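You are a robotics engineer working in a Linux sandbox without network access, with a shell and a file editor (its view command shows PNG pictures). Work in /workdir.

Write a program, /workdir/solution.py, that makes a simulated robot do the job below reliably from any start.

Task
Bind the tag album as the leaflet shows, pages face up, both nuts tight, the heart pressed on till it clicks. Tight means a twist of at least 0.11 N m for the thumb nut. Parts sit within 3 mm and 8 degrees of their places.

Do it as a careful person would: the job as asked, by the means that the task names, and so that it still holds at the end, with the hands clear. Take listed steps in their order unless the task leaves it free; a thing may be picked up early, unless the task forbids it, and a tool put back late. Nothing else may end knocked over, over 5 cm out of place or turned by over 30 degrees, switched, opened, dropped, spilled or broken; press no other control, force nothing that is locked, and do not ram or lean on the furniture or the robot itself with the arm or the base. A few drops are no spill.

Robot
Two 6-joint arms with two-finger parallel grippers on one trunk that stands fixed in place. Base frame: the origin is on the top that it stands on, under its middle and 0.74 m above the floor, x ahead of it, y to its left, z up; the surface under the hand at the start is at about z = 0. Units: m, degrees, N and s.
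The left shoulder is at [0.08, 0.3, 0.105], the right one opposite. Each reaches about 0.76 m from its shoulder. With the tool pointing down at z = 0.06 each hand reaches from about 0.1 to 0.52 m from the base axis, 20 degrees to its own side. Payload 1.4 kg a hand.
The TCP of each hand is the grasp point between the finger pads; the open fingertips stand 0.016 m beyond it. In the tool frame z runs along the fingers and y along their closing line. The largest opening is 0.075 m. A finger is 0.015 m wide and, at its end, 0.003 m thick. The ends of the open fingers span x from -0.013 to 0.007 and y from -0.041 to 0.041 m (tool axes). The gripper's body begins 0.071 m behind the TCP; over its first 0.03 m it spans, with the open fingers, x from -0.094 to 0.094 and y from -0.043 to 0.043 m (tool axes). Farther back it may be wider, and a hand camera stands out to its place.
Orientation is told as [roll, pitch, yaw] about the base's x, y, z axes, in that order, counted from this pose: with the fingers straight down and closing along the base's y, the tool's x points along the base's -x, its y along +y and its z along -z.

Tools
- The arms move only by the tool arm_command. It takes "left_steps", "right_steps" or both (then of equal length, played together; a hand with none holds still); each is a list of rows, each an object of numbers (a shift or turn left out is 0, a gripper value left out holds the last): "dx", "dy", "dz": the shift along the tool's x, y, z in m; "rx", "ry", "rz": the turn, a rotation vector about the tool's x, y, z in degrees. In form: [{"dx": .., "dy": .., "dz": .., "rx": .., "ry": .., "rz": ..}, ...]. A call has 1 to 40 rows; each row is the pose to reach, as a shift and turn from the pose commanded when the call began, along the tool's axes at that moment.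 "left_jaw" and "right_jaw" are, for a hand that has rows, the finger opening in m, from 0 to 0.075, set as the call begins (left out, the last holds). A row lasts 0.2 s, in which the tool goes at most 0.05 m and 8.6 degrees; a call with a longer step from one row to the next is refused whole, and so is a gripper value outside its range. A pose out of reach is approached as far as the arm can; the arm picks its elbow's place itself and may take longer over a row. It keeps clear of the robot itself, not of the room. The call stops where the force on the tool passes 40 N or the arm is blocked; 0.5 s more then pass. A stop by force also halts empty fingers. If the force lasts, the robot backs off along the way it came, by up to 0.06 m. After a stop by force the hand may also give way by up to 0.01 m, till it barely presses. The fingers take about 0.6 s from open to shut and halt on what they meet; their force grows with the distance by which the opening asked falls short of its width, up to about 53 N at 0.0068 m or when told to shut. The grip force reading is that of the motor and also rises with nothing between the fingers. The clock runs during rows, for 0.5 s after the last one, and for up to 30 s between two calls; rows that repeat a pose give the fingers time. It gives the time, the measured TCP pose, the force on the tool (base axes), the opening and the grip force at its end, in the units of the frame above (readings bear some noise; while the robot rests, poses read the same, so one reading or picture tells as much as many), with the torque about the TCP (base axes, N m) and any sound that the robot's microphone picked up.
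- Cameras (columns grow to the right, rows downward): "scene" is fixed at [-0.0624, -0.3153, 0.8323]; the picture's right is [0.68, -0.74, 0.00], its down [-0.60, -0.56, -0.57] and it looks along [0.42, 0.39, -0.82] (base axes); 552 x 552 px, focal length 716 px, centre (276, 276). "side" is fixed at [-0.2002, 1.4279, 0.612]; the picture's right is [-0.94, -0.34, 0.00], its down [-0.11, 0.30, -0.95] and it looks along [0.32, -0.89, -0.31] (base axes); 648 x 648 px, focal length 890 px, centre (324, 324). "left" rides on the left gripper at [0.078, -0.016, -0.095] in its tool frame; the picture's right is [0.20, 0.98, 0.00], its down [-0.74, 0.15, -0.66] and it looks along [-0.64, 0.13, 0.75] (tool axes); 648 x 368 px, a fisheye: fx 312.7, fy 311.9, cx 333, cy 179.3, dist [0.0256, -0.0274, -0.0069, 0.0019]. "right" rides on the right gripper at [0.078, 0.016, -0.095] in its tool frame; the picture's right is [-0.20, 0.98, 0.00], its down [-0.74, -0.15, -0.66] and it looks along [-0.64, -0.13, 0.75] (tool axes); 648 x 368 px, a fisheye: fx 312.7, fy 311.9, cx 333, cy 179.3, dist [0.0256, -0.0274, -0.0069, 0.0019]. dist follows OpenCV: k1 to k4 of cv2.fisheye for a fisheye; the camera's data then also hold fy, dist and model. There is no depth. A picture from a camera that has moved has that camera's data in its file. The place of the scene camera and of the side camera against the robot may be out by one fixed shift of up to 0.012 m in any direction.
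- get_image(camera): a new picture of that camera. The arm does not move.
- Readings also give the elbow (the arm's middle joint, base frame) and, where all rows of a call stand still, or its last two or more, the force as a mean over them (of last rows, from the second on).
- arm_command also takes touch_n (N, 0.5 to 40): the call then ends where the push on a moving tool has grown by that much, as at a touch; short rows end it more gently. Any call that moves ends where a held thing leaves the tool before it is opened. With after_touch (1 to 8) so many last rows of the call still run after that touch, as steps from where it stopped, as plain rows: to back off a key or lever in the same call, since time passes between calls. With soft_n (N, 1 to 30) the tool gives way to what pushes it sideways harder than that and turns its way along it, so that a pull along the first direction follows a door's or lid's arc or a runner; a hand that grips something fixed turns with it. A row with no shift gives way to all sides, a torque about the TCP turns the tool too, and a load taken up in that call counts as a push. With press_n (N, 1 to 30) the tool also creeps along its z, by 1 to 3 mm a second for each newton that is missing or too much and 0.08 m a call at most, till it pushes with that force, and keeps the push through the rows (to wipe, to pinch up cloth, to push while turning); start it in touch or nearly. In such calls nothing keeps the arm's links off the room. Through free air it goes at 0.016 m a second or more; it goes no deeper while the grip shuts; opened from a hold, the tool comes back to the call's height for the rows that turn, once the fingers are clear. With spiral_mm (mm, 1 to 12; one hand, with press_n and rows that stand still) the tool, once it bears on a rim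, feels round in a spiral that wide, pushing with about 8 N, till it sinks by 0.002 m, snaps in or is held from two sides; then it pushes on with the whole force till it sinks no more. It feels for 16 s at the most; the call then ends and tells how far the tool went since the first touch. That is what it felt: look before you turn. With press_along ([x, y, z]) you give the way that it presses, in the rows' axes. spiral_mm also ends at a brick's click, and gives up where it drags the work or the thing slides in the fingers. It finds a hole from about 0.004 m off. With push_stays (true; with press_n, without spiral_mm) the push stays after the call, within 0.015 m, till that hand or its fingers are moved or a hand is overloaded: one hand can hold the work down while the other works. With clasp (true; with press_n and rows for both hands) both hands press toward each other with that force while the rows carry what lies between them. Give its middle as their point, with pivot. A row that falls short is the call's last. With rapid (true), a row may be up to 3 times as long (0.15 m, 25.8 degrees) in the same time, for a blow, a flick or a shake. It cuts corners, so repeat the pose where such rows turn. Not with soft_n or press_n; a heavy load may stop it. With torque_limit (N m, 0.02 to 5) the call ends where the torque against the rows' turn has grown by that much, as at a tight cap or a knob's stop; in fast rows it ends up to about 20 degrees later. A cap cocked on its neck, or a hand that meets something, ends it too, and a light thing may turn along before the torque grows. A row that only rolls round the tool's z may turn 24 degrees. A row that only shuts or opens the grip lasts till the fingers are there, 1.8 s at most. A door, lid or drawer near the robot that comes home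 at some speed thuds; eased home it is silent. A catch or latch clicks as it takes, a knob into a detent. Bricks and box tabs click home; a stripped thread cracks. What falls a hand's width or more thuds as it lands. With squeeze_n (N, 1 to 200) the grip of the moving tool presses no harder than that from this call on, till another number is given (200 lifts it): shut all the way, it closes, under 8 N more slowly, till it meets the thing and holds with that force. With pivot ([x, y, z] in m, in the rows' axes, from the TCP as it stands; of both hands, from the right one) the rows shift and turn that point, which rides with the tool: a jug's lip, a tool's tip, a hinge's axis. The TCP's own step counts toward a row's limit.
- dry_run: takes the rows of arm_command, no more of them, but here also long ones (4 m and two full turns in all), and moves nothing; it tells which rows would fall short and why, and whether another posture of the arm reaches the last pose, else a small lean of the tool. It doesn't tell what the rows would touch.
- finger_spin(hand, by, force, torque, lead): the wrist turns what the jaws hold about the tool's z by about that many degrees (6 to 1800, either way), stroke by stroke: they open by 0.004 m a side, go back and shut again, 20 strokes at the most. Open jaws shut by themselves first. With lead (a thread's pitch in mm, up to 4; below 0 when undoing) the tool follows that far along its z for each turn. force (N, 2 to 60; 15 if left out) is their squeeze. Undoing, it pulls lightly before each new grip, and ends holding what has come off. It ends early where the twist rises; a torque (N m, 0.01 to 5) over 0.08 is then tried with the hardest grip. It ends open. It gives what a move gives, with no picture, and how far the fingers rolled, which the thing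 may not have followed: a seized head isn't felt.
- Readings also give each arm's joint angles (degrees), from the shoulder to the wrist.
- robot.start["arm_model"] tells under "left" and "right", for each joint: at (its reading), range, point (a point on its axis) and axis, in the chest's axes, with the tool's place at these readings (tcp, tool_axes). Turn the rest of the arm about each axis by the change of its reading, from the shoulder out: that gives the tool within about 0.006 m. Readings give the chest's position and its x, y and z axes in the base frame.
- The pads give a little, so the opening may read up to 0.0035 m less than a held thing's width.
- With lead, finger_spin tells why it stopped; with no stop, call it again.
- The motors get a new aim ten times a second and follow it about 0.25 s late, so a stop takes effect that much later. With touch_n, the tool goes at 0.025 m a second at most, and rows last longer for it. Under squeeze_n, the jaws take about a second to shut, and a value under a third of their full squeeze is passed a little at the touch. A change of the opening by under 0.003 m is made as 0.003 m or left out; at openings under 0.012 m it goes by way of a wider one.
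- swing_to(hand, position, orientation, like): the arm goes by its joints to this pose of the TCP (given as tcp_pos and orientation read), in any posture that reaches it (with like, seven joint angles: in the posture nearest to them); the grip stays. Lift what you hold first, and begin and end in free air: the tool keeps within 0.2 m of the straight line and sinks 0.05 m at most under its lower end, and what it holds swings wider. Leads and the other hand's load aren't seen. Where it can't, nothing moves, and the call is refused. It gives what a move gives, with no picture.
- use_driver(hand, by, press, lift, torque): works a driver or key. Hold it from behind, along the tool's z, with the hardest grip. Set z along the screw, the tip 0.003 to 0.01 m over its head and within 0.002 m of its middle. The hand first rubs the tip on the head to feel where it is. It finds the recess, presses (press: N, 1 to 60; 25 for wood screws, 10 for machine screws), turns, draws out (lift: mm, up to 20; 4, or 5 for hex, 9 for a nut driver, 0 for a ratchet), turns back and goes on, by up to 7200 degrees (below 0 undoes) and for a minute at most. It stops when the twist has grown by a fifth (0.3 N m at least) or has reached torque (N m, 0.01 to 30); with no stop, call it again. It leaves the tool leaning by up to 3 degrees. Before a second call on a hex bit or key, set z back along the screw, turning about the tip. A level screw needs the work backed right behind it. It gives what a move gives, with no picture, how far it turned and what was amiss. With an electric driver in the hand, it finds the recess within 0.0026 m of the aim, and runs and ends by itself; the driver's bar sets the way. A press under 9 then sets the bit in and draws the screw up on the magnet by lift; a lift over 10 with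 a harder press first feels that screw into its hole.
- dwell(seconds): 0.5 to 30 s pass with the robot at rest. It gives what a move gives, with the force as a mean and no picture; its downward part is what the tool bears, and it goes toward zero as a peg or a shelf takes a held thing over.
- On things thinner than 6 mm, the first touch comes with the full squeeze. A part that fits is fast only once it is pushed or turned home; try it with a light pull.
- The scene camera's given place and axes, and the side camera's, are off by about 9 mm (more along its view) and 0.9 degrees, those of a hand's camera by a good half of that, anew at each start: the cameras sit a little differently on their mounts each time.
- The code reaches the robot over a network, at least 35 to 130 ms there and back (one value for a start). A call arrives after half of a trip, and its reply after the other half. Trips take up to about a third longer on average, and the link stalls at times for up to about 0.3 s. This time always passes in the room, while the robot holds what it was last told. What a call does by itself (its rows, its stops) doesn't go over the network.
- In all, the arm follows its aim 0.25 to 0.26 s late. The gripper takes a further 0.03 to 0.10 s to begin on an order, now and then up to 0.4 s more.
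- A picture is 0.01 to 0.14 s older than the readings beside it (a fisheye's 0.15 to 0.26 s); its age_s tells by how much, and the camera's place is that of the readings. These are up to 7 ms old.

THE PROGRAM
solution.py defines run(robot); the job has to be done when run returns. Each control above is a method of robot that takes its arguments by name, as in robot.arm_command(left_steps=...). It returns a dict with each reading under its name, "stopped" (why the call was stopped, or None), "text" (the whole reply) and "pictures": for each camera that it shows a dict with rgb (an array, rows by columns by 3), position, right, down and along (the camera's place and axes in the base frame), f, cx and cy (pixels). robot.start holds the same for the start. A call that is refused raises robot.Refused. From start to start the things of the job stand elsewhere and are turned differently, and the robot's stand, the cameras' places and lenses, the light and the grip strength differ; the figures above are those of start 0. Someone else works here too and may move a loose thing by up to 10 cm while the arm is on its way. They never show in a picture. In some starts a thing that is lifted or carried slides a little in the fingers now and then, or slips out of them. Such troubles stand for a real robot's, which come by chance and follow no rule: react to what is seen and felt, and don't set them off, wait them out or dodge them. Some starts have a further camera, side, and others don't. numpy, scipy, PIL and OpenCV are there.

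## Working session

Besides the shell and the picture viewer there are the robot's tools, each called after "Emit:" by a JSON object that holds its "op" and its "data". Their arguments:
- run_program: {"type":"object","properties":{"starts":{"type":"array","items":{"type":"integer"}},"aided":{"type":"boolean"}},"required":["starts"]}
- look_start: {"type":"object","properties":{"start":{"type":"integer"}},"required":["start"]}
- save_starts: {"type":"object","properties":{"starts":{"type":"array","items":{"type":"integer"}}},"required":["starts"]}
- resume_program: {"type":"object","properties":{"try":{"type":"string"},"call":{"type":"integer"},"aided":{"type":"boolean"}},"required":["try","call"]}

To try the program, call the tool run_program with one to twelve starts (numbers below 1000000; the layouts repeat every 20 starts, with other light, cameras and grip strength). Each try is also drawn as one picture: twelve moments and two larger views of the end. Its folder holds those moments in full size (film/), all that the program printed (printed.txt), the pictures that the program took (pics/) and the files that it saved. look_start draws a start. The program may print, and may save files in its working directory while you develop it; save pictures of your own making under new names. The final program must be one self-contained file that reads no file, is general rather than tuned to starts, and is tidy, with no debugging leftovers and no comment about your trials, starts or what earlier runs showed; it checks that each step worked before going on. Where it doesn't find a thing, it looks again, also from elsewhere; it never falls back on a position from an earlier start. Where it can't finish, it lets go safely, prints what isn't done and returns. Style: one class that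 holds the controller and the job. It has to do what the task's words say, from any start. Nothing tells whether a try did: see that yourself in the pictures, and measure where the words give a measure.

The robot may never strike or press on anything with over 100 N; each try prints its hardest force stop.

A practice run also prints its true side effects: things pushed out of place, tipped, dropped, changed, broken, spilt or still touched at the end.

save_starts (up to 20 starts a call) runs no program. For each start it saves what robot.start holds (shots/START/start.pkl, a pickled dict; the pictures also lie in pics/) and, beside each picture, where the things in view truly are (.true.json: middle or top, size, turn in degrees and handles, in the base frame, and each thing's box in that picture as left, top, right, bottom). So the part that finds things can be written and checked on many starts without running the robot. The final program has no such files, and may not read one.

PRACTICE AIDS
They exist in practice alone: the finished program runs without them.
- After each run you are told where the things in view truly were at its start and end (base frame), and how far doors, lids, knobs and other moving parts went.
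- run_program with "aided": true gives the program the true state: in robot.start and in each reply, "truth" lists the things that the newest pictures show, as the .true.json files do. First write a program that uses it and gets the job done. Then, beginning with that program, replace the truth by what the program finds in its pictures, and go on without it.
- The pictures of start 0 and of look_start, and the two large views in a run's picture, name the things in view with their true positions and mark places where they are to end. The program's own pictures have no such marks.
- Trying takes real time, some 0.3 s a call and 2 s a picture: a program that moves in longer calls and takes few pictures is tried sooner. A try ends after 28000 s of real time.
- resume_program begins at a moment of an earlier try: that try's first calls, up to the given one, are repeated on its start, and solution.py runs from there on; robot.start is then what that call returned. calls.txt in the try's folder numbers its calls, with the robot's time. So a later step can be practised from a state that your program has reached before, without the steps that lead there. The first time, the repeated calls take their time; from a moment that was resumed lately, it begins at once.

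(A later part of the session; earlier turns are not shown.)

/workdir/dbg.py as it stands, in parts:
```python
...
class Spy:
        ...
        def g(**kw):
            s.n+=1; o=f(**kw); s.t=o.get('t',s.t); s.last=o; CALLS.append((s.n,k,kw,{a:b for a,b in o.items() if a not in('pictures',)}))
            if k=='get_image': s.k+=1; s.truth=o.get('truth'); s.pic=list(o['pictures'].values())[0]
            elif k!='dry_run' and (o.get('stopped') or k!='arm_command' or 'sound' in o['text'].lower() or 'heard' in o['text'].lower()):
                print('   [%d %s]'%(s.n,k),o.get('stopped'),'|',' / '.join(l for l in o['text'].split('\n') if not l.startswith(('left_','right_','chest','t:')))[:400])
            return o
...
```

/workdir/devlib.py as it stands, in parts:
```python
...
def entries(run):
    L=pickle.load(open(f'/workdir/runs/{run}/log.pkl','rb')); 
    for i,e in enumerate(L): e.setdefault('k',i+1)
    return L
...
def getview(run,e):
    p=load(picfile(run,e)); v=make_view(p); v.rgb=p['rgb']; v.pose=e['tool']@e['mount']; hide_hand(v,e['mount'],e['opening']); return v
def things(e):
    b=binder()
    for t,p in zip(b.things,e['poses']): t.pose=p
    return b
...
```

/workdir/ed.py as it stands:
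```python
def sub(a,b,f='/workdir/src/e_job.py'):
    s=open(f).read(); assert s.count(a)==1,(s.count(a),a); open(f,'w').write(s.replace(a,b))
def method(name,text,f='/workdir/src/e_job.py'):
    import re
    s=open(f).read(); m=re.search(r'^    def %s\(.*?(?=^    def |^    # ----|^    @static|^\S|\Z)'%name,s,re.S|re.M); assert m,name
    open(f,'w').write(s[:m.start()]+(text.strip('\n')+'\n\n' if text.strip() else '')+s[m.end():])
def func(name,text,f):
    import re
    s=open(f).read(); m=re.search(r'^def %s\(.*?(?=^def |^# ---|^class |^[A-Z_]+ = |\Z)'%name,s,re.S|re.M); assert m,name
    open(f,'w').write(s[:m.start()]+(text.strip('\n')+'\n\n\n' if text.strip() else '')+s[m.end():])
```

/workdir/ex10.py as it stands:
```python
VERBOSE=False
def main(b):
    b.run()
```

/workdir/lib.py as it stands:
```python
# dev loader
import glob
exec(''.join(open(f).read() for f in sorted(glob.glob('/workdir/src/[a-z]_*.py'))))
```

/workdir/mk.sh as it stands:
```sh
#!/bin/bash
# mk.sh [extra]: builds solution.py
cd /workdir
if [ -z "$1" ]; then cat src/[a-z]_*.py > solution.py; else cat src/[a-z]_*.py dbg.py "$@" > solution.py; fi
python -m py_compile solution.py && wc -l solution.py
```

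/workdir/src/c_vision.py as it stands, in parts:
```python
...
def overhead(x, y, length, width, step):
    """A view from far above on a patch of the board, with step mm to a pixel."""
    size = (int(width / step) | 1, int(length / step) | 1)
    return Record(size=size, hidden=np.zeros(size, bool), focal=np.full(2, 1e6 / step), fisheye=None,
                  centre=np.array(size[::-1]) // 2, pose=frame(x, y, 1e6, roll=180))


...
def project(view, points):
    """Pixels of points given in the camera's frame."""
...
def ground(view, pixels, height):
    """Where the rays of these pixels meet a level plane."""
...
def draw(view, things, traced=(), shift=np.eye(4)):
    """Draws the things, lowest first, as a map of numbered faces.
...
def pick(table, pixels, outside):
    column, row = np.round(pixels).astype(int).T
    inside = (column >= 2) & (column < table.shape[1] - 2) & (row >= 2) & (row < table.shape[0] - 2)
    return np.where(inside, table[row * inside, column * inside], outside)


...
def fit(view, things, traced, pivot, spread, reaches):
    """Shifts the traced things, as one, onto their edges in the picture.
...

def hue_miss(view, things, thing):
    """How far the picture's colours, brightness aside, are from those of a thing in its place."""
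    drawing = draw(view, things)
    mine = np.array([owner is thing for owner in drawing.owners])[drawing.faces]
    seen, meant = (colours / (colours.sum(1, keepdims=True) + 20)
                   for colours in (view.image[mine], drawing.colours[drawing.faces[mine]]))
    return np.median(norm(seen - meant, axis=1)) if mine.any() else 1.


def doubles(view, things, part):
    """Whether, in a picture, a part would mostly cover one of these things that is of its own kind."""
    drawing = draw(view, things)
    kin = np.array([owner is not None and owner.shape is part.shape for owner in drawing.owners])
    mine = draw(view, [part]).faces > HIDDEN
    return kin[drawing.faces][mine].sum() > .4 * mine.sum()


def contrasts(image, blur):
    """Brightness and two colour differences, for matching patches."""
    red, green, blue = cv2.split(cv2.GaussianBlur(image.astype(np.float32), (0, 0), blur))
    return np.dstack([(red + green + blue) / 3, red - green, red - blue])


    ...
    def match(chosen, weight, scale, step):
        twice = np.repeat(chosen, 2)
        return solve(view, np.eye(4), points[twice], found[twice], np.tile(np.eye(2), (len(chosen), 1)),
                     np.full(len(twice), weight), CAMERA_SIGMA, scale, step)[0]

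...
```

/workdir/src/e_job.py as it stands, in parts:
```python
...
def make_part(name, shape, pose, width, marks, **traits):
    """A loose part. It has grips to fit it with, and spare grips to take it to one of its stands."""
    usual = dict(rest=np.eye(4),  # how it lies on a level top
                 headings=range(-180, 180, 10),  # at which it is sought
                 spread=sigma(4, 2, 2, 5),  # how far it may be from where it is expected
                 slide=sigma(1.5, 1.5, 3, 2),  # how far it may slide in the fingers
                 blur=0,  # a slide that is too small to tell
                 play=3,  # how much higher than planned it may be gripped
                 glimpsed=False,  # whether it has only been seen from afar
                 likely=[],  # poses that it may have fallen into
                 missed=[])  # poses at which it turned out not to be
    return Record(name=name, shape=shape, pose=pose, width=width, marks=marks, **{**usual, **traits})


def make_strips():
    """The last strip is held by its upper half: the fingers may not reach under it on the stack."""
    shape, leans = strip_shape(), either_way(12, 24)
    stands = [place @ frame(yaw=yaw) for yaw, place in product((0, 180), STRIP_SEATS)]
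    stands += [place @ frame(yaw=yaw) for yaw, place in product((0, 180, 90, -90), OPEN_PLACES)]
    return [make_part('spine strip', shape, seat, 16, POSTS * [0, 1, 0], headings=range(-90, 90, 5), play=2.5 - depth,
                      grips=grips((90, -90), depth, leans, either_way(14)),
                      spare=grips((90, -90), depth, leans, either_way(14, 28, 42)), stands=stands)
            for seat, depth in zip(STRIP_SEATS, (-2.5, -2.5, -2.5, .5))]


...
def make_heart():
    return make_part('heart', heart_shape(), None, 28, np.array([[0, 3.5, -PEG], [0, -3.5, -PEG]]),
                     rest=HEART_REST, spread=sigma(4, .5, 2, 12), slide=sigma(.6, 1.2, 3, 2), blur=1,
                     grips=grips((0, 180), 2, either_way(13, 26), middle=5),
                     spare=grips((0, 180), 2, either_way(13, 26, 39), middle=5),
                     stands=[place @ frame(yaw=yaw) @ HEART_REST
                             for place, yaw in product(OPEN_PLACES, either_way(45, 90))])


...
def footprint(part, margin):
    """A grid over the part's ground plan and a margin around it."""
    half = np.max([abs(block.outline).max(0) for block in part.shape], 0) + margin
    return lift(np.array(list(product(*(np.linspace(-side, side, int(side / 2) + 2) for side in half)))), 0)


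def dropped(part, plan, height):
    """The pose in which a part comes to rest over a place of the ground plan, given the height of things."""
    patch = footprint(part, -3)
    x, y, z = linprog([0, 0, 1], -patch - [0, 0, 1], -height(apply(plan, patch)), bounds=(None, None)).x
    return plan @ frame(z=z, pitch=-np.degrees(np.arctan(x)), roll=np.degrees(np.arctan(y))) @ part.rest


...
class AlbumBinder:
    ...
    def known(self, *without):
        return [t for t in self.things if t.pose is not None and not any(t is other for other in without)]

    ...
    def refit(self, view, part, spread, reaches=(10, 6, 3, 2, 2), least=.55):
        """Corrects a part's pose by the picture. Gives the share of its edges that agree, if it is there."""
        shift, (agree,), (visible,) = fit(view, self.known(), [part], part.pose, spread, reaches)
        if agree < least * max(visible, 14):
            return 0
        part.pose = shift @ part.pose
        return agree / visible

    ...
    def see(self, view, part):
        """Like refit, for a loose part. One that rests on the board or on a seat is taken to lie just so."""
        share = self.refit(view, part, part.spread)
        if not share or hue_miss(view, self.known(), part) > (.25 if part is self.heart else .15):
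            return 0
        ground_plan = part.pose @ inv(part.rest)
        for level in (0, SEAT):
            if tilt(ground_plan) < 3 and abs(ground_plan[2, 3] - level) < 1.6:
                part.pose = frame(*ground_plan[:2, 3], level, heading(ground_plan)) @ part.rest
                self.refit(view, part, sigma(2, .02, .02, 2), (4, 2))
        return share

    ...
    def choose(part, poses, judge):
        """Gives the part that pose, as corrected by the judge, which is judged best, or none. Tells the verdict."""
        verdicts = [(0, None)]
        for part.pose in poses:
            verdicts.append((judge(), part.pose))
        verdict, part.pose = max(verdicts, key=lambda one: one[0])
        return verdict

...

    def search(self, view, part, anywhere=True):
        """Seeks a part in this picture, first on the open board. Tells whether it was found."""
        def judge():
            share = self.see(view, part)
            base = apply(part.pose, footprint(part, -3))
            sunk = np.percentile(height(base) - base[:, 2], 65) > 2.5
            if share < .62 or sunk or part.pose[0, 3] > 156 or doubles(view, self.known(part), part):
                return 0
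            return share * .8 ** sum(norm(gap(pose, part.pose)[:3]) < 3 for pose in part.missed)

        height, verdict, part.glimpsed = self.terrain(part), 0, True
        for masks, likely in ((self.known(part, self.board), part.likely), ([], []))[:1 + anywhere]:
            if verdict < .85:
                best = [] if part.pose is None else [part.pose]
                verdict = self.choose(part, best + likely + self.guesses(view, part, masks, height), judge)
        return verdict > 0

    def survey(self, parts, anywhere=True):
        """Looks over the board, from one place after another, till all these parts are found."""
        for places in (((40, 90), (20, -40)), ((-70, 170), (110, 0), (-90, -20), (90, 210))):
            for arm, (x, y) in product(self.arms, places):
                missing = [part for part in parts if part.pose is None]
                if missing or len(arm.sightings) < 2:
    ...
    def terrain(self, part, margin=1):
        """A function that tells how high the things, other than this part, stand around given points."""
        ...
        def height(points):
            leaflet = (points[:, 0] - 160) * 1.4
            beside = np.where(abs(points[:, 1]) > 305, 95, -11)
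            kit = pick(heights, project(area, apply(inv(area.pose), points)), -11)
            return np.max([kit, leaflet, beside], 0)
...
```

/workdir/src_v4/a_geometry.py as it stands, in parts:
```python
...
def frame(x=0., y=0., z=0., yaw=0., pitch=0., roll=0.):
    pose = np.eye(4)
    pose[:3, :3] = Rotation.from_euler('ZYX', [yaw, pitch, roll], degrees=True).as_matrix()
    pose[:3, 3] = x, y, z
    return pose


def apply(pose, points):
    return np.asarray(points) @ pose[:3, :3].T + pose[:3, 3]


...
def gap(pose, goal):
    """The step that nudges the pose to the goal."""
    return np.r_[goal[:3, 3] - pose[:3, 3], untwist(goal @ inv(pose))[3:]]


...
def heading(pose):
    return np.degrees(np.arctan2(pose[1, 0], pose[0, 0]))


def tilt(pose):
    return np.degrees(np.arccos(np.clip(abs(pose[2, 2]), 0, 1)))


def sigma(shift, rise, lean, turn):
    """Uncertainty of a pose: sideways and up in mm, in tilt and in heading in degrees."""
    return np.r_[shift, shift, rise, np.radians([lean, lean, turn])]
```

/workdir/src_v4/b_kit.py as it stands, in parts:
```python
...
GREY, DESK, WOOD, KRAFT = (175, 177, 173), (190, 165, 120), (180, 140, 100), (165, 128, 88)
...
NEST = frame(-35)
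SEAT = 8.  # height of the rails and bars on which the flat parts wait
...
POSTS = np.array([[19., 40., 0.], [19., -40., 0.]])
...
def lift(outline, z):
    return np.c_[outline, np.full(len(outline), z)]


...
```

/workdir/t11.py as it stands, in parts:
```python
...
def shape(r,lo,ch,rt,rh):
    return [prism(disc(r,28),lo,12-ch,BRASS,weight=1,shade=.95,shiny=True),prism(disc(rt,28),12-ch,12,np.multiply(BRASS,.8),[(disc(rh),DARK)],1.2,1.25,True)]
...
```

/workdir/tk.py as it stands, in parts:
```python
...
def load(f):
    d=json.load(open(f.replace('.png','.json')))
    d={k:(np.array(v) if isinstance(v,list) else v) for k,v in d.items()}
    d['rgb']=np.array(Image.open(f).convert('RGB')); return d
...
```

View /workdir/v/a.png

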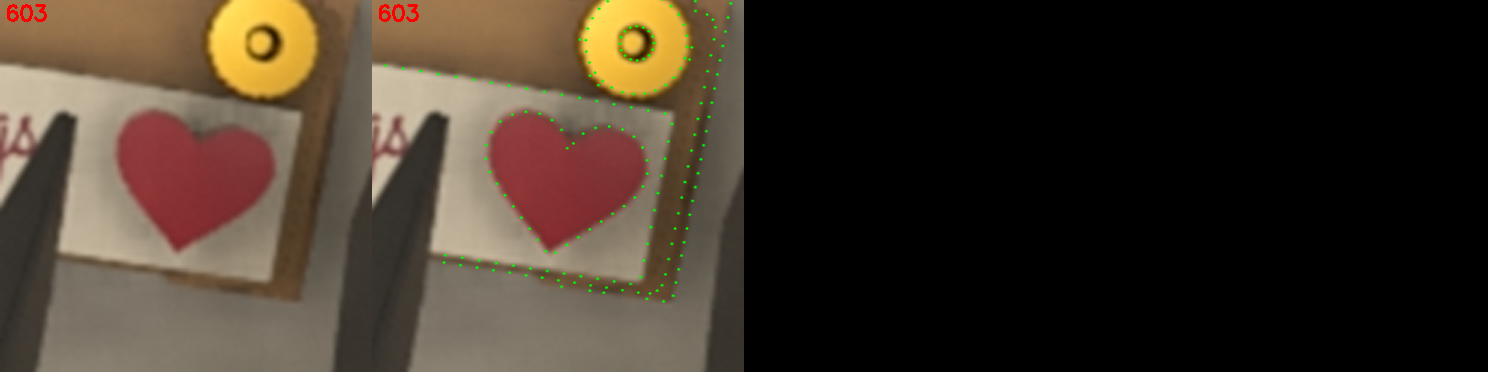

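```bash
cd /workdir; cat > v3.py <<'EOF'
# posts fit vs truth in looks near the album
from devlib import *
import sys,pickle
for run in sys.argv[1:]:
    C={n:(k,kw,o) for n,k,kw,o in pickle.load(open(f'runs/{run}/calls.pkl','rb'))}
    B=None
    for n in sorted(C):
        for t in C[n][2].get('truth') or []:
            if 'board' in t['name']: B=np.array(t['centre'][:2])*1000
    prev=None; rows=[]
    for e in entries(run):
        was=prev; prev=e
        if not e['ok'] or was is None: continue
        kind='rel' if (e['held'] is None and was['held'] is not None and was['held']<13) else 'bring' if (e['held'] is not None and e['held']<13 and was['held'] is not None and norm(e['tool'][:2,3]-was['tool'][:2,3])>40) else None
        if not kind or norm(e['tool'][:2,3]-[-25,0])>50: continue
        v=getview(run,e); b=things(e)
        s,a,vis=fit(v,b.known(),[b.posts],b.posts.pose,sigma(.7,.01,.01,.4),(4,3,2,2))
        T=[t for t in C[e['n']][2].get('truth') or [] if 'back' in t['name']]
        P=s@b.posts.pose
        tr=None
        if T: tr=frame(*(np.array(T[0]['centre'][:2])*1000-B),0,T[0].get('turn',T[0].get('yaw'))+90)
        print(run,e['n'],kind,'%.2f/%.0f'%(a[0]/max(vis[0],1e-9),vis[0]),(apply(P,POSTS)-apply(NEST,POSTS))[:,:2].ravel(),'' if tr is None else 'true %s'%(apply(tr,POSTS)-apply(NEST,POSTS))[:,:2].ravel())
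EOF
python v3.py 036_start2 036_start7 031_start4 040_start25
```

```text
036_start2 24 bring 0.00/0 [0. 0. 0. 0.] true [0. 0. 0. 0.]
036_start2 43 rel 0.81/10 [ 0.06 -0.53  0.04 -0.53] true [0. 0. 0. 0.]
036_start2 54 bring 0.00/0 [0. 0. 0. 0.] true [0. 0. 0. 0.]
036_start2 67 rel 0.76/10 [ 0.44 -0.16  0.4  -0.16] true [1. 0. 1. 0.]
036_start2 78 bring 0.00/0 [0. 0. 0. 0.] true [1. 0. 1. 0.]
036_start2 93 rel 0.84/9 [ 0.45 -0.21  0.32 -0.21] true [0. 0. 0. 0.]
036_start2 114 bring 0.00/0 [0. 0. 0. 0.] true [0. 0. 0. 0.]
036_start2 133 rel 0.72/8 [0.04 0.16 0.08 0.16] true [0. 0. 0. 0.]
036_start2 144 bring 0.00/0 [0. 0. 0. 0.] true [0. 0. 0. 0.]
036_start2 153 rel 0.81/8 [ 0.31 -0.75  0.07 -0.75] true [0. 0. 0. 0.]
036_start2 164 bring 0.00/0 [0. 0. 0. 0.] true [0. 0. 0. 0.]
036_start2 175 rel 0.81/10 [ 0.53 -0.32  0.3  -0.32] true [0. 0. 0. 0.]
036_start2 186 bring 0.00/0 [0. 0. 0. 0.] true [0. 0. 0. 0.]
036_start2 207 rel 0.85/8 [ 0.78 -0.54  0.62 -0.54] true [0. 0. 0. 0.]
036_start2 218 bring 0.00/0 [0. 0. 0. 0.] true [0. 0. 0. 0.]
036_start2 235 rel 0.53/11 [ 0.3  -0.11  0.21 -0.11] true [0. 0. 0. 0.]
036_start7 29 bring 0.00/0 [0. 0. 0. 0.] true [0. 0. 0. 0.]
036_start7 40 rel 0.80/12 [-0.02 -0.17  0.1  -0.17] true [0. 0. 0. 0.]
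036_start7 51 bring 0.00/0 [0. 0. 0. 0.] true [0. 0. 0. 0.]
036_start7 64 rel 0.75/11 [-0.07 -0.93 -0.17 -0.93] true [0. 0. 0. 0.]
036_start7 76 bring 0.00/0 [0. 0. 0. 0.] true [0. 0. 0. 0.]
036_start7 126 rel 0.84/13 [-0.05 -0.18 -0.05 -0.18] true [0. 0. 0. 0.]
036_start7 138 bring 0.00/0 [0. 0. 0. 0.] true [0. 0. 0. 0.]
036_start7 155 rel 0.73/7 [ 0.17 -0.47  0.14 -0.47] true [0. 0. 0. 0.]
036_start7 167 bring 0.09/0 [-0.  0. -0.  0.] true [0. 0. 0. 0.]
036_start7 176 rel 0.77/11 [0.2  0.45 0.36 0.45] true [0. 0. 0. 0.]
036_start7 188 bring 0.00/0 [0. 0. 0. 0.] true [0. 0. 0. 0.]
036_start7 199 rel 0.74/5 [ 0.19 -0.37  0.2  -0.37] true [0. 0. 0. 0.]
036_start7 211 bring 0.00/0 [0. 0. 0. 0.] true [0. 0. 0. 0.]
036_start7 224 rel 0.89/10 [0.47 0.34 0.56 0.34] true [0. 0. 0. 0.]
036_start7 239 bring 0.00/0 [0. 0. 0. 0.] true [0. 0. 0. 0.]
036_start7 252 rel 0.16/11 [-0.09  0.28 -0.08  0.28] true [0. 0. 0. 0.]
031_start4 24 bring 0.00/0 [0. 0. 0. 0.] true [0. 0. 0. 0.]
031_start4 37 rel 0.86/10 [ 0.24 -0.73 -0.03 -0.73] true [0. 0. 0. 0.]
031_start4 62 bring 0.00/0 [0. 0. 0. 0.] true [0. 0. 0. 0.]
031_start4 71 rel 0.63/11 [-0.12  0.01 -0.01  0.01] true [0. 0. 0. 0.]
031_start4 82 bring 0.00/0 [0. 0. 0. 0.] true [0. 0. 0. 0.]
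031_start4 93 rel 0.84/10 [ 0.05 -0.53 -0.09 -0.53] true [0. 0. 0. 0.]
031_start4 191 bring 0.00/0 [0. 0. 0. 0.] true [0. 0. 0. 0.]
031_start4 204 rel 0.81/12 [ 0.14 -0.34  0.02 -0.34] true [0. 0. 0. 0.]
031_start4 215 bring 0.00/0 [0. 0. 0. 0.] true [0. 0. 0. 0.]
031_start4 230 rel 0.74/8 [ 0.38 -0.56  0.23 -0.56] true [0. 0. 0. 0.]
031_start4 255 bring 0.00/0 [0. 0. 0. 0.] true [0. 0. 0. 0.]
031_start4 272 rel 0.80/10 [ 0.93 -0.28  0.57 -0.28] true [0. 0. 0. 0.]
031_start4 284 bring 0.00/0 [0. 0. 0. 0.] true [0. 0. 0. 0.]
031_start4 305 rel 0.95/10 [0.28 0.28 0.36 0.28] true [0. 0. 0. 0.]
031_start4 317 bring 0.73/1 [-0.02  0.06 -0.    0.06] true [0. 0. 0. 0.]
031_start4 336 rel 0.41/11 [ 0.19 -0.39  0.09 -0.39] true [0. 0. 0. 0.]
040_start25 25 bring 0.00/0 [0. 0. 0. 0.] 
040_start25 48 rel 0.79/10 [ 0.22 -0.44  0.17 -0.44] 
040_start25 59 bring 0.00/0 [0. 0. 0. 0.] 
040_start25 94 rel 0.76/10 [ 0.49 -0.22  0.14 -0.22] 
040_start25 105 bring 0.00/0 [0. 0. 0. 0.] 
040_start25 124 rel 0.83/9 [ 0.32 -0.1   0.29 -0.1 ] 
040_start25 205 bring 0.00/0 [0. 0. 0. 0.] 
040_start25 246 rel 0.83/10 [ 0.52 -0.43  0.39 -0.43] 
040_start25 257 bring 0.00/0 [0. 0. 0. 0.] 
040_start25 270 rel 0.75/10 [ 0.38 -0.52  0.31 -0.52] 
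040_start25 281 bring 0.00/0 [0. 0. 0. 0.] 
040_start25 298 rel 0.76/10 [ 0.71 -0.33  0.33 -0.32] 
040_start25 311 bring 0.00/0 [0. 0. 0. 0.] 
040_start25 326 rel 0.89/8 [ 0.62 -0.64  0.41 -0.64] 
040_start25 337 bring 0.00/0 [0. 0. 0. 0.] 
040_start25 348 rel 0.61/10 [ 0.34 -0.14  0.27 -0.14] 
```

```bash
cd /workdir; cat > mkset.py <<'EOF'
# builds a test set of searches with truth
from devlib import *
import re,os,pickle
S=[]
for d in sorted(glob.glob('runs/0[3-9]*')):
    run=d.split('/')[-1]
    if int(run[:3])<32 or not os.path.exists(d+'/calls.pkl') or not os.path.exists(d+'/log.pkl'): continue
    C={n:(k,kw,o) for n,k,kw,o in pickle.load(open(d+'/calls.pkl','rb'))}
    B=None
    for n in sorted(C):
        for t in C[n][2].get('truth') or []:
            if 'board' in t['name']: B=np.array(t['centre'][:2])*1000
    if B is None: continue
    E={e['n']:e for e in entries(run)}; cur=None; order=[5,9,6,10,7,11,8,12,13,14,15]; k=-1
    for l in open(d+'/printed.txt'):
        if l.startswith('== '): k+=1
        m=re.match(r'  search (\d+) (.*?) (None|\(array)',l)
        if not m or k<0: continue
        n=int(m[1]); h=order[k]
        if n not in E or len(E[n]['poses'])!=16: continue
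        e=E[n]; word={'spine strip':'strip','front cover':'front','thumb nut':'nut','heart':'heart'}.get(m[2],'page')
        if word!=['strip']*4+['page']*3+['front','nut','nut','heart'] [0:0] and False: continue
        kinds=['strip']*4+['page']*3+['front','nut','nut','heart']
        if kinds[h-5]!=word: continue
        others=[apply(p,[0,0,3]) for i,p in enumerate(e['poses']) if i>=5 and i!=h and p is not None and kinds[i-5]==word]
        T=[t for t in C[n][2].get('truth') or [] if word in t['name']]
        T=[(np.array(t['centre'])*1000-np.r_[B,10.5],t) for t in T]
        T=[(c,t) for c,t in T if all(norm(c-o)>6 for o in others)]
        S.append(dict(run=run,n=n,h=h,truth=T[0] if len(T)==1 else None,word=word))
t=(np.array([11,-56,5.5]),dict(turn=76,tilt=30))
S+=[dict(run='040_start26',n=n,h=8,truth=t,word='strip') for n in (296,299,302,305,309,324,327,329,331)]
t=(np.array([132,-53,7.5]),dict(turn=-125,tilt=26))
S+=[dict(run='040_start28',n=n,h=15,truth=t,word='heart') for n in (10,543,570,597,600,602,604)]
pickle.dump(S,open('set.pkl','wb'))
import collections; print(collections.Counter((s['word'],s['truth'] is not None) for s in S))
print([s['truth'][1] for s in S if s['truth']][0])
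EOF
python mkset.py
cat > evs.py <<'EOF'
# evs.py [word]: offline search over the test set
from devlib import *
import sys,time,collections
from multiprocessing import Pool
cv2.setNumThreads(1)
S=[s for s in pickle.load(open('set.pkl','rb')) if len(sys.argv)<2 or s['word'] in sys.argv[1:]]
def one(s):
    e={e['n']:e for e in entries(s['run'])}[s['n']]
    try: v=getview(s['run'],e)
    except Exception: return None
    b=things(e); t=b.things[s['h']]; t.pose=None; t0=time.process_time()
    r=b.search(v,t); dt=time.process_time()-t0
    if s['truth'] is None: return ('none-ok' if not r else 'phantom?',dt,t.pose)
    c=s['truth'][0]
    if r: return ('ok' if norm((apply(t.pose,[0,0,3])-c)[:2])<5 and abs(apply(t.pose,[0,0,3])[2]-c[2])<7 else 'WRONG',dt,t.pose)
    px=project(v,apply(inv(v.pose),np.array([c])))
    return ('hidden' if pick(v.hidden,px,True)[0] else 'MISS',dt,None)
with Pool(8) as p: R=p.map(one,S,1)
cnt=collections.Counter()
for s,r in zip(S,R):
    if r is None: continue
    cnt[s['word'],r[0]]+=1
    if r[0] in('WRONG','MISS','phantom?'): print(s['run'],s['n'],s['h'],r[0],None if s['truth'] is None else (s['truth'][0].round(),s['truth'][1].get('turn'),s['truth'][1].get('tilt')),'' if r[2] is None else (r[2][:3,3].round(),round(heading(r[2]))))
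print(sorted(cnt.items())); print('cpu mean %.1f max %.1f'%(np.mean([r[1] for r in R if r]),max(r[1] for r in R if r)))
EOF
nproc; OMP_NUM_THREADS=1 OPENBLAS_NUM_THREADS=1 python evs.py strip
```

```text
Counter({('strip', True): 142, ('page', False): 60, ('nut', True): 55, ('page', True): 26, ('heart', True): 11, ('front', True): 5})
{'name': 'spine strip', 'centre': [0.272, -0.382, 0.153], 'size': [0.112, 0.016, 0.004], 'yaw': -17.0, 'tilt': 8, 'foot_top_z': [0.143, 0.162]}
2
033_start3 203 7 WRONG (array([-15.,   1.,  32.]), None, 0) (array([-17.,   3.,  36.]), 1)
037_start0 25 5 MISS (array([-55., -77.,   6.]), None, 28) 
037_start0 27 5 MISS (array([-55., -77.,   6.]), None, 28) 
037_start0 204 7 WRONG (array([-19., -95.,  10.]), None, 4) (array([ -18., -101.,    1.]), -40)
037_start0 208 7 MISS (array([-19., -95.,  10.]), None, 4) 
037_start0 211 7 WRONG (array([-19., -95.,  10.]), None, 4) (array([ -18., -101.,    1.]), -40)
037_start0 291 8 WRONG (array([ -7., -78.,   8.]), None, 4) (array([ -5., -83.,   1.]), -28)
037_start9 318 7 MISS (array([  5., -19.,  10.]), None, 52) 
037_start9 320 7 MISS (array([  5., -19.,  10.]), None, 52) 
037_start9 323 7 MISS (array([  5., -19.,  10.]), None, 52) 
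037_start9 325 7 MISS (array([  5., -19.,  10.]), None, 52) 
037_start9 328 7 MISS (array([  5., -19.,  10.]), None, 52) 
037_start9 332 7 MISS (array([  5., -19.,  10.]), None, 52) 
037_start9 337 7 MISS (array([  5., -19.,  10.]), None, 52) 
037_start9 339 7 MISS (array([  5., -19.,  10.]), None, 52) 
037_start9 341 7 MISS (array([  5., -19.,  10.]), None, 52) 
037_start9 343 7 MISS (array([  5., -19.,  10.]), None, 52) 
037_start9 346 7 MISS (array([  5., -19.,  10.]), None, 52) 
037_start9 348 7 MISS (array([  5., -19.,  10.]), None, 52) 
037_start9 351 7 MISS (array([  5., -19.,  10.]), None, 52) 
037_start9 353 7 MISS (array([  5., -19.,  10.]), None, 52) 
037_start9 356 7 MISS (array([  5., -19.,  10.]), None, 52) 
037_start9 360 7 MISS (array([  5., -19.,  10.]), None, 52) 
037_start9 365 7 MISS (array([  5., -19.,  10.]), None, 52) 
037_start9 367 7 MISS (array([  5., -19.,  10.]), None, 52) 
037_start9 369 7 MISS (array([  5., -19.,  10.]), None, 52) 
037_start9 371 7 MISS (array([  5., -19.,  10.]), None, 52) 
037_start9 374 7 MISS (array([  5., -19.,  10.]), None, 52) 
037_start9 376 7 MISS (array([  5., -19.,  10.]), None, 52) 
037_start9 379 7 MISS (array([  5., -19.,  10.]), None, 52) 
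037_start9 381 7 MISS (array([  5., -19.,  10.]), None, 52) 
037_start9 384 7 MISS (array([  5., -19.,  10.]), None, 52) 
037_start9 388 7 MISS (array([  5., -19.,  10.]), None, 52) 
037_start9 393 7 MISS (array([  5., -19.,  10.]), None, 52) 
037_start9 395 7 MISS (array([  5., -19.,  10.]), None, 52) 
037_start9 397 7 MISS (array([  5., -19.,  10.]), None, 52) 
037_start9 399 7 MISS (array([  5., -19.,  10.]), None, 52) 
037_start9 402 7 MISS (array([  5., -19.,  10.]), None, 52) 
037_start9 404 7 MISS (array([  5., -19.,  10.]), None, 52) 
037_start9 407 7 MISS (array([  5., -19.,  10.]), None, 52) 
037_start9 409 7 MISS (array([  5., -19.,  10.]), None, 52) 
037_start9 412 7 MISS (array([  5., -19.,  10.]), None, 52) 
037_start9 416 7 MISS (array([  5., -19.,  10.]), None, 52) 
037_start9 421 7 MISS (array([  5., -19.,  10.]), None, 52) 
037_start9 423 7 MISS (array([  5., -19.,  10.]), None, 52) 
037_start9 425 7 MISS (array([  5., -19.,  10.]), None, 52) 
037_start9 427 7 MISS (array([  5., -19.,  10.]), None, 52) 
037_start9 430 7 MISS (array([  5., -19.,  10.]), None, 52) 
037_start9 432 7 MISS (array([  5., -19.,  10.]), None, 52) 
037_start9 435 7 MISS (array([  5., -19.,  10.]), None, 52) 
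037_start9 437 7 MISS (array([  5., -19.,  10.]), None, 52) 
037_start9 440 7 MISS (array([  5., -19.,  10.]), None, 52) 
037_start9 444 7 MISS (array([  5., -19.,  10.]), None, 52) 
037_start9 449 7 MISS (array([  5., -19.,  10.]), None, 52) 
037_start9 451 7 MISS (array([  5., -19.,  10.]), None, 52) 
037_start9 453 7 MISS (array([  5., -19.,  10.]), None, 52) 
037_start9 455 7 MISS (array([  5., -19.,  10.]), None, 52) 
037_start9 458 7 MISS (array([  5., -19.,  10.]), None, 52) 
037_start9 460 7 MISS (array([  5., -19.,  10.]), None, 52) 
037_start9 463 7 MISS (array([  5., -19.,  10.]), None, 52) 
037_start9 465 7 MISS (array([  5., -19.,  10.]), None, 52) 
037_start9 468 7 MISS (array([  5., -19.,  10.]), None, 52) 
037_start9 472 7 MISS (array([  5., -19.,  10.]), None, 52) 
037_start9 477 7 MISS (array([  5., -19.,  10.]), None, 52) 
037_start9 479 7 MISS (array([  5., -19.,  10.]), None, 52) 
037_start9 481 7 MISS (array([  5., -19.,  10.]), None, 52) 
037_start9 483 7 MISS (array([  5., -19.,  10.]), None, 52) 
037_start9 486 7 MISS (array([  5., -19.,  10.]), None, 52) 
037_start9 488 7 MISS (array([  5., -19.,  10.]), None, 52) 
037_start9 491 7 MISS (array([  5., -19.,  10.]), None, 52) 
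037_start9 493 7 MISS (array([  5., -19.,  10.]), None, 52) 
037_start9 496 7 MISS (array([  5., -19.,  10.]), None, 52) 
037_start9 500 7 MISS (array([  5., -19.,  10.]), None, 52) 
037_start9 505 7 MISS (array([  5., -19.,  10.]), None, 52) 
037_start9 507 7 MISS (array([  5., -19.,  10.]), None, 52) 
037_start9 509 7 MISS (array([  5., -19.,  10.]), None, 52) 
037_start9 511 7 MISS (array([  5., -19.,  10.]), None, 52) 
038_start10 27 5 MISS (array([-23., -21.,   8.]), None, 169) 
038_start10 29 5 MISS (array([-23., -21.,   8.]), None, 169) 
038_start11 28 5 MISS (array([-59., -78.,   6.]), None, 34) 
039_start10 29 5 MISS (array([-25., -22.,   8.]), None, 169) 
040_start26 296 8 MISS (array([ 11., -56.,   6.]), 76, 30) 
040_start26 299 8 MISS (array([ 11., -56.,   6.]), 76, 30) 
040_start26 302 8 MISS (array([ 11., -56.,   6.]), 76, 30) 
040_start26 305 8 MISS (array([ 11., -56.,   6.]), 76, 30) 
040_start26 309 8 MISS (array([ 11., -56.,   6.]), 76, 30) 
040_start26 324 8 MISS (array([ 11., -56.,   6.]), 76, 30) 
040_start26 327 8 MISS (array([ 11., -56.,   6.]), 76, 30) 
040_start26 329 8 MISS (array([ 11., -56.,   6.]), 76, 30) 
040_start26 331 8 MISS (array([ 11., -56.,   6.]), 76, 30) 
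[(('strip', 'MISS'), 86), (('strip', 'WRONG'), 4), (('strip', 'hidden'), 16), (('strip', 'ok'), 36)]
cpu mean 2.7 max 4.4
```

```bash
cd /workdir; cat > /tmp/e1.py <<'EOF'
from ed import *
V='/workdir/src/c_vision.py'
func('hue_miss','''
def looks_like(view, others, part):
    """Whether the picture's colours, brightness aside, are those of a part in its place, not of what is behind it."""
    front, behind = draw(view, others + [part]), draw(view, others)
    mine = np.array([owner is part for owner in front.owners])[front.faces]
    if not mine.any():
        return False
    seen, meant, rival = (colours / (colours.sum(1, keepdims=True) + 20) for colours in
                          (view.image[mine], front.colours[front.faces[mine]], behind.colours[behind.faces[mine]]))
    miss = np.median(norm(seen - meant, axis=1))
    return miss < min(part.hue_play, np.median(norm(seen - rival, axis=1)) + .02)
''',V)
func('spot','''
def grain(image):
    """The directions of a picture's edges, whichever side is the brighter, and nearly regardless of contrast."""
    soft = cv2.GaussianBlur(image.astype(np.float32), (0, 0), .6)
    across, down = (cv2.Scharr(soft, -1, *order) / 32 for order in ((1, 0), (0, 1)))
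    field = np.dstack([(across ** 2 - down ** 2).sum(2), 2 * (across * down).sum(2)])
    return field / ((across ** 2 + down ** 2).sum(2, keepdims=True) + 50)


def flatten(view, area, height):
    """The pixels of a picture that show an overhead area at this height."""
    grid = np.indices(area.size)[::-1].reshape(2, -1).T
    return project(view, apply(inv(view.pose), ground(area, grid, height)))


def spot(view, shape, rest, headings, others, area, by_edges=False, count=4):
    """The likeliest poses of a shape that lies, like rest, anywhere in an overhead area.

    It is sought by its colours where the other things leave the picture free, or by edges that are none of theirs.
    """
    pixels = flatten(view, area, rest[2, 3] + shape[-1].high - 2)
    faces = draw(view, others).faces.astype(np.uint16)
    covered = cv2.dilate(faces, np.ones((5, 5))) != cv2.erode(faces, np.ones((5, 5))) if by_edges else faces > 0
    free = pick(cv2.dilate((covered | view.hidden).astype(np.uint8), np.ones((3, 3))), pixels, 1).reshape(area.size) == 0
    if not free.any():
        return []
    image = cv2.remap(view.image, pixels.astype(np.float32).reshape(*area.size, 2), None, cv2.INTER_LINEAR)
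    if by_edges:
        image = cv2.GaussianBlur(grain(image) * free[..., None], (0, 0), 1)
    else:
        image[~free] = np.median(image[free], 0)
        image = contrasts(image, 1)
        image += np.random.default_rng(0).normal(0, 6, image.shape).astype(np.float32)  # blank places match nothing
    best, turned = np.full(area.size, -1, np.float32), np.zeros(area.size)
    for yaw in headings:
        pose = frame(yaw=yaw) @ rest
        extent = 2 * np.max([abs(apply(pose, lift(b.outline, b.high))).max(0) for b in shape], 0) + 14
        drawing = draw(overhead(0, 0, *extent[:2], 1e6 / area.focal[0]), [Record(shape=shape, pose=pose)])
        drawing.colours[0] = GREY
        pattern = drawing.colours[drawing.faces]
        pattern = cv2.GaussianBlur(grain(pattern), (0, 0), 1) if by_edges else contrasts(pattern, 1)
        margin = [(side // 2, side // 2) for side in pattern.shape]
        padded = np.pad(image, margin[:2] + [(0, 0)], mode='constant' if by_edges else 'edge')
        if by_edges:
            score = 2 * cv2.matchTemplate(padded, pattern, cv2.TM_CCORR) / (pattern ** 2).sum()
        else:
            score = cv2.matchTemplate(padded, pattern, cv2.TM_CCOEFF_NORMED)
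        turned[score > best] = yaw
        best = np.maximum(best, score)
    poses = []
    while len(poses) < count and best.max() > .3:
        _, _, _, (u, v) = cv2.minMaxLoc(best)
        cv2.circle(best, (u, v), 8, -1, -1)
        poses.append(frame(*ground(area, np.array([[u, v]]), 0)[0, :2], 0, turned[v, u]) @ rest)
    return poses
''',V)
sub('''if not share or hue_miss(view, self.known(), part) > (.25 if part is self.heart else .15):''','''if not share or not looks_like(view, self.known(part), part):''')
sub('''                 blur=0,''','''                 hue_play=.15,  # how far its colour may seem off
                 blur=0,''')
sub('''slide=sigma(.6, 1.2, 3, 2), blur=1,''','''slide=sigma(.6, 1.2, 3, 2), blur=1, hue_play=.25,''')
EOF
python /tmp/e1.py; ./mk.sh ex10.py; cat lib.py | head -20
cat > v4.py <<'EOF'
from devlib import *
import sys,collections
S=[s for s in pickle.load(open('set.pkl','rb')) if s['word']=='strip' and s['truth'] is not None and not (s['run']=='037_start9' and s['n']>345)]
cnt=collections.Counter()
for s in S:
    e={e['n']:e for e in entries(s['run'])}[s['n']]
    try: v=getview(s['run'],e)
    except Exception: continue
    b=things(e); t=b.things[s['h']]; t.pose=None; c=s['truth'][0]
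    cam=v.pose[:3,3]; g=cam+(c-cam)*(cam[2]-2)/(cam[2]-c[2]-2)
    hid=pick(v.hidden,project(v,apply(inv(v.pose),np.array([c]))),True)[0]
    o=[]
    for masks,be in ((b.known(t,b.board),False),([],False),(b.known(t),True)):
        P=spot(v,t.shape,t.rest,t.headings,masks,overhead(-15,0,342,620,1.5),be,8)
        d=[norm(p[:2,3]-g[:2]) for p in P]
        k=[i for i,x in enumerate(d) if x<10]; o.append('%d(%.0f)'%(k[0],d[k[0]]) if k else '-')
    print(s['run'],s['n'],'hid' if hid else '   ',c.round(),s['truth'][1].get('tilt'),o)
EOF
python v4.py
```

```text
1667 solution.py
# dev loader
import glob
exec(''.join(open(f).read() for f in sorted(glob.glob('/workdir/src/[a-z]_*.py'))))
033_start15 63 hid [ -50. -352.  142.] 8 ['-', '-', '-']
033_start15 65 hid [ -50. -352.  142.] 8 ['-', '-', '-']
033_start3 203     [-15.   1.  32.] 0 ['-', '1(7)', '1(7)']
033_start6 79     [ -59. -153.   10.] 0 ['0(1)', '2(1)', '0(2)']
033_start6 88     [ -59. -153.   10.] 0 ['0(1)', '2(1)', '0(3)']
033_start6 97     [ -59. -153.   10.] 0 ['0(1)', '2(1)', '0(2)']
033_start6 106     [ -59. -153.   10.] 0 ['0(2)', '2(1)', '0(3)']
033_start6 115     [ -59. -153.   10.] 0 ['0(1)', '2(1)', '0(3)']
036_start3 23     [-38. -24.   8.] 180 ['-', '3(1)', '-']
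037_start0 25     [-55. -77.   6.] 28 ['3(6)', '-', '0(10)']
037_start0 27     [-55. -77.   6.] 28 ['1(3)', '-', '0(1)']
037_start0 30     [-55. -77.   6.] 28 ['0(1)', '0(1)', '0(2)']
037_start0 121     [ -55. -115.   10.] 0 ['0(1)', '1(1)', '0(2)']
037_start0 204     [-19. -95.  10.] 4 ['0(1)', '2(4)', '0(3)']
037_start0 208     [-19. -95.  10.] 4 ['-', '3(1)', '0(2)']
037_start0 211     [-19. -95.  10.] 4 ['0(1)', '2(2)', '0(3)']
037_start0 291     [ -7. -78.   8.] 4 ['0(1)', '1(2)', '0(3)']
037_start9 25     [-58. -77.   2.] 0 ['0(1)', '1(1)', '0(1)']
037_start9 122     [-47. -80.  10.] 2 ['0(1)', '2(1)', '0(3)']
037_start9 136     [-38.  -1.  18.] 178 ['-', '0(3)', '-']
037_start9 318     [  5. -19.  10.] 52 ['-', '-', '3(8)']
037_start9 320     [  5. -19.  10.] 52 ['-', '-', '7(8)']
037_start9 323     [  5. -19.  10.] 52 ['-', '-', '-']
037_start9 325     [  5. -19.  10.] 52 ['-', '-', '-']
037_start9 328     [  5. -19.  10.] 52 ['-', '-', '-']
037_start9 330 hid [  5. -19.  10.] 52 ['-', '-', '-']
037_start9 332     [  5. -19.  10.] 52 ['-', '-', '6(8)']
037_start9 334 hid [  5. -19.  10.] 52 ['-', '-', '-']
037_start9 337     [  5. -19.  10.] 52 ['-', '-', '-']
037_start9 339     [  5. -19.  10.] 52 ['-', '-', '-']
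037_start9 341     [  5. -19.  10.] 52 ['-', '-', '-']
037_start9 343     [  5. -19.  10.] 52 ['-', '-', '0(5)']
038_start10 27     [-23. -21.   8.] 169 ['-', '-', '-']
038_start10 29     [-23. -21.   8.] 169 ['-', '-', '1(2)']
038_start10 32     [-23. -21.   8.] 169 ['-', '1(2)', '-']
038_start11 28     [-59. -78.   6.] 34 ['0(2)', '4(2)', '1(2)']
038_start11 30     [-59. -78.   6.] 34 ['0(1)', '-', '0(1)']
039_start10 26     [-25. -22.   8.] 169 ['-', '0(1)', '1(1)']
039_start10 29     [-25. -22.   8.] 169 ['-', '6(0)', '0(0)']
039_start10 147     [ -33. -102.   10.] 0 ['0(1)', '0(1)', '0(1)']
039_start10 149     [ -33. -102.   10.] 0 ['0(1)', '0(1)', '0(1)']
039_start10 243     [ -17. -113.    8.] 8 ['0(1)', '0(1)', '0(1)']
039_start10 245     [ -17. -113.    8.] 8 ['0(2)', '0(2)', '0(2)']
039_start10 324     [ -6. -77.   8.] 4 ['0(1)', '0(1)', '0(1)']
039_start10 326     [ -6. -77.   8.] 4 ['0(1)', '0(2)', '0(1)']
039_start11 27     [-31.  -2.   8.] 180 ['-', '3(1)', '0(1)']
039_start11 29     [-31.  -2.   8.] 180 ['-', '3(0)', '0(7)']
039_start11 110     [-45. -88.  10.] 3 ['0(1)', '3(1)', '0(1)']
039_start11 112     [-45. -88.  10.] 3 ['0(1)', '2(1)', '0(1)']
039_start12 25     [-49. -47.   8.] 0 ['0(1)', '1(1)', '0(1)']
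039_start12 27     [-49. -47.   8.] 0 ['0(1)', '1(1)', '0(1)']
039_start12 43     [-52. -50.   8.] 0 ['0(1)', '0(1)', '-']
039_start12 46     [-52. -50.   8.] 0 ['0(1)', '1(1)', '0(1)']
039_start12 64     [-56. -54.   8.] 3 ['0(0)', '0(2)', '-']
039_start12 67     [-56. -54.   8.] 3 ['0(1)', '0(1)', '0(1)']
039_start12 151     [ -61. -124.   10.] 0 ['0(1)', '0(1)', '0(2)']
039_start12 154     [ -61. -124.   10.] 0 ['0(2)', '0(1)', '0(1)']
039_start12 270     [-30. -60.  20.] 19 ['0(7)', '2(3)', '1(10)']
039_start12 272     [-30. -60.  20.] 19 ['0(10)', '3(2)', '1(7)']
039_start12 421     [ 19. -36.   2.] 180 ['0(1)', '0(1)', '0(1)']
039_start12 423     [ 19. -36.   2.] 180 ['0(1)', '0(1)', '0(1)']
040_start26 296     [ 11. -56.   6.] 30 ['-', '-', '0(1)']
040_start26 299     [ 11. -56.   6.] 30 ['-', '-', '0(0)']
040_start26 302     [ 11. -56.   6.] 30 ['-', '-', '0(1)']
040_start26 305     [ 11. -56.   6.] 30 ['-', '-', '7(10)']
040_start26 309     [ 11. -56.   6.] 30 ['-', '-', '0(0)']
040_start26 324     [ 11. -56.   6.] 30 ['-', '-', '0(1)']
040_start26 327     [ 11. -56.   6.] 30 ['-', '-', '4(10)']
040_start26 329     [ 11. -56.   6.] 30 ['-', '-', '-']
040_start26 331     [ 11. -56.   6.] 30 ['-', '-', '0(0)']
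```

```bash
cd /workdir; cat > /tmp/e1.py <<'EOF'
from ed import *
method('guesses','''
    def guesses(self, view, part, others, by_edges, height):
        """Poses in which a part may lie, on the board, on other things or rolled against them."""
        camera, poses = view.pose[:3, 3], []
        for pose in spot(view, part.shape, part.rest, part.headings, others, overhead(-15, 0, 342, 620, 1.5), by_edges):
            plan = pose @ inv(part.rest)
            for level in (-11, 0, SEAT, 15, 22, 29, 36):
                x, y, _ = plan[:3, 3] + (camera - plan[:3, 3]) * level / (camera[2] - part.shape[-1].high)
                place = frame(x, y, 0, heading(plan))
                lying = dropped(part, place, height)
                if abs(lying[2, 3] - part.rest[2, 3] - level) < 4.5:
                    poses.append(lying)
                if level == 0 and tilt(lying @ inv(part.rest)) > 2:
                    poses.append(pose)
                if level == 0 and height(apply(place, footprint(part, 5))).max() > 3:
                    poses += [place @ frame(z=part.width / 2 * np.sin(np.radians(abs(roll))), pitch=roll)
                              for roll in part.rolls]
        return poses
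''')
method('search','''
    def search(self, view, part, anywhere=True):
        """Seeks a part in this picture, first on the open board. Tells whether it was found."""
        def judge():
            share = self.see(view, part)
            base = apply(part.pose, footprint(part, -1))
            clear = base[:, 2] - height(base)
            if (share < .62 or np.percentile(clear, 40) < -2.5 or clear.min() > 4 or part.pose[0, 3] > 156
                    or doubles(view, self.known(part), part)):
                return 0
            doubts = sum(norm(gap(pose, part.pose)[:3]) < 3 for pose in part.missed)
            return share * .8 ** doubts - (.05 if tilt(part.pose @ inv(part.rest)) > 12 else 0)

        height, verdict, likely = self.terrain(part), 0, part.likely
        ways = [(self.known(part, self.board), False), (self.known(part), True), ([], False)]
        for others, by_edges in ways if anywhere else ways[:1]:
            if verdict < .85:
                poses = ([] if part.pose is None else [part.pose]) + likely
                verdict, likely = self.choose(part, poses + self.guesses(view, part, others, by_edges, height), judge), []
        part.glimpsed = True
        return verdict > 0
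''')
sub('''        share = self.refit(view, part, part.spread)
''','''        leaning = tilt(part.pose @ inv(part.rest)) > 8
        share = self.refit(view, part, part.spread * ([1, 1, 1, 2, 5, 1] if leaning else 1))
''')
sub('''                 spread=sigma(4, 2, 2, 5),''','''                 rolls=(),  # by which it may lean sideways on something
                 spread=sigma(4, 2, 2, 5),''')
sub('''headings=range(-90, 90, 5), play=2.5 - depth,
''','''headings=range(-90, 90, 5), play=2.5 - depth,
                      rolls=(-50, -25, 25, 50),
''')
s=open('evs.py').read()
s=s.replace("if len(sys.argv)<2 or s['word'] in sys.argv[1:]]","if (len(sys.argv)<2 or s['word'] in sys.argv[1:]) and not (s['run']=='037_start9' and s['n']>345)]")
s=s.replace("if r[0] in('WRONG','MISS','phantom?'):","tt=None if s['truth'] is None else min(s['truth'][1]['tilt'],180-s['truth'][1]['tilt'])\n    if r[0] in('WRONG','MISS','phantom?') or r[0]=='ok' and s['word']=='strip' and (tt>10 or tilt(r[2])>10):")
s=s.replace("round(heading(r[2]))))","round(heading(r[2])),round(tilt(r[2]))))").replace("s['truth'][1].get('turn'),","").replace('Pool(8)','Pool(2)')
open('evs.py','w').write(s)
EOF
python /tmp/e1.py; ./mk.sh ex10.py; OMP_NUM_THREADS=1 OPENBLAS_NUM_THREADS=1 python evs.py strip
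```

```text
1678 solution.py
033_start3 203 7 WRONG (array([-15.,   1.,  32.]), 0) (array([-17.,   3.,  36.]), 1, 3)
037_start0 25 5 ok (array([-55., -77.,   6.]), 28) (array([-53., -75.,   4.]), 66, 15)
037_start0 27 5 ok (array([-55., -77.,   6.]), 28) (array([-54., -75.,   5.]), 67, 14)
037_start0 30 5 ok (array([-55., -77.,   6.]), 28) (array([-55., -77.,   4.]), 66, 17)
037_start0 204 7 WRONG (array([-19., -95.,  10.]), 4) (array([ -18., -101.,    1.]), -40, 4)
037_start0 211 7 WRONG (array([-19., -95.,  10.]), 4) (array([ -18., -101.,    1.]), -40, 4)
037_start0 291 8 WRONG (array([ -7., -78.,   8.]), 4) (array([ -5., -83.,   1.]), -28, 4)
037_start9 318 7 MISS (array([  5., -19.,  10.]), 52) 
037_start9 320 7 MISS (array([  5., -19.,  10.]), 52) 
037_start9 323 7 MISS (array([  5., -19.,  10.]), 52) 
037_start9 325 7 MISS (array([  5., -19.,  10.]), 52) 
037_start9 328 7 MISS (array([  5., -19.,  10.]), 52) 
037_start9 332 7 MISS (array([  5., -19.,  10.]), 52) 
037_start9 337 7 MISS (array([  5., -19.,  10.]), 52) 
037_start9 339 7 MISS (array([  5., -19.,  10.]), 52) 
037_start9 341 7 WRONG (array([  5., -19.,  10.]), 52) (array([  75., -201.,   17.]), 0, 0)
037_start9 343 7 ok (array([  5., -19.,  10.]), 52) (array([  3., -15.,   6.]), -11, 39)
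038_start10 27 5 MISS (array([-23., -21.,   8.]), 169) 
038_start10 29 5 ok (array([-23., -21.,   8.]), 169) (array([-23., -21.,   6.]), -18, 12)
038_start10 32 5 ok (array([-23., -21.,   8.]), 169) (array([-22., -20.,   4.]), -18, 11)
038_start11 28 5 ok (array([-59., -78.,   6.]), 34) (array([-59., -82.,   1.]), 66, 30)
038_start11 30 5 ok (array([-59., -78.,   6.]), 34) (array([-60., -80.,   3.]), 65, 36)
039_start10 26 5 ok (array([-25., -22.,   8.]), 169) (array([-24., -21.,   4.]), -16, 10)
039_start10 29 5 ok (array([-25., -22.,   8.]), 169) (array([-25., -22.,   6.]), -17, 12)
039_start12 270 7 ok (array([-30., -60.,  20.]), 19) (array([-29., -60.,  15.]), 28, 18)
039_start12 272 7 ok (array([-30., -60.,  20.]), 19) (array([-29., -59.,  17.]), 27, 19)
040_start26 296 8 ok (array([ 11., -56.,   6.]), 30) (array([ 10., -56.,   4.]), -15, 26)
040_start26 299 8 ok (array([ 11., -56.,   6.]), 30) (array([ 10., -57.,   2.]), -15, 26)
040_start26 302 8 ok (array([ 11., -56.,   6.]), 30) (array([ 10., -56.,   3.]), -14, 25)
040_start26 305 8 WRONG (array([ 11., -56.,   6.]), 30) (array([  91., -197.,   16.]), 1, 1)
040_start26 309 8 ok (array([ 11., -56.,   6.]), 30) (array([ 10., -58.,   2.]), -15, 26)
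040_start26 324 8 ok (array([ 11., -56.,   6.]), 30) (array([ 10., -56.,   3.]), -14, 26)
040_start26 327 8 WRONG (array([ 11., -56.,   6.]), 30) (array([  91., -197.,   16.]), 0, 0)
040_start26 329 8 WRONG (array([ 11., -56.,   6.]), 30) (array([  91., -198.,   16.]), 0, 0)
040_start26 331 8 ok (array([ 11., -56.,   6.]), 30) (array([ 10., -57.,   2.]), -15, 25)
[(('strip', 'MISS'), 9), (('strip', 'WRONG'), 8), (('strip', 'hidden'), 4), (('strip', 'ok'), 49)]
cpu mean 4.6 max 8.7
```

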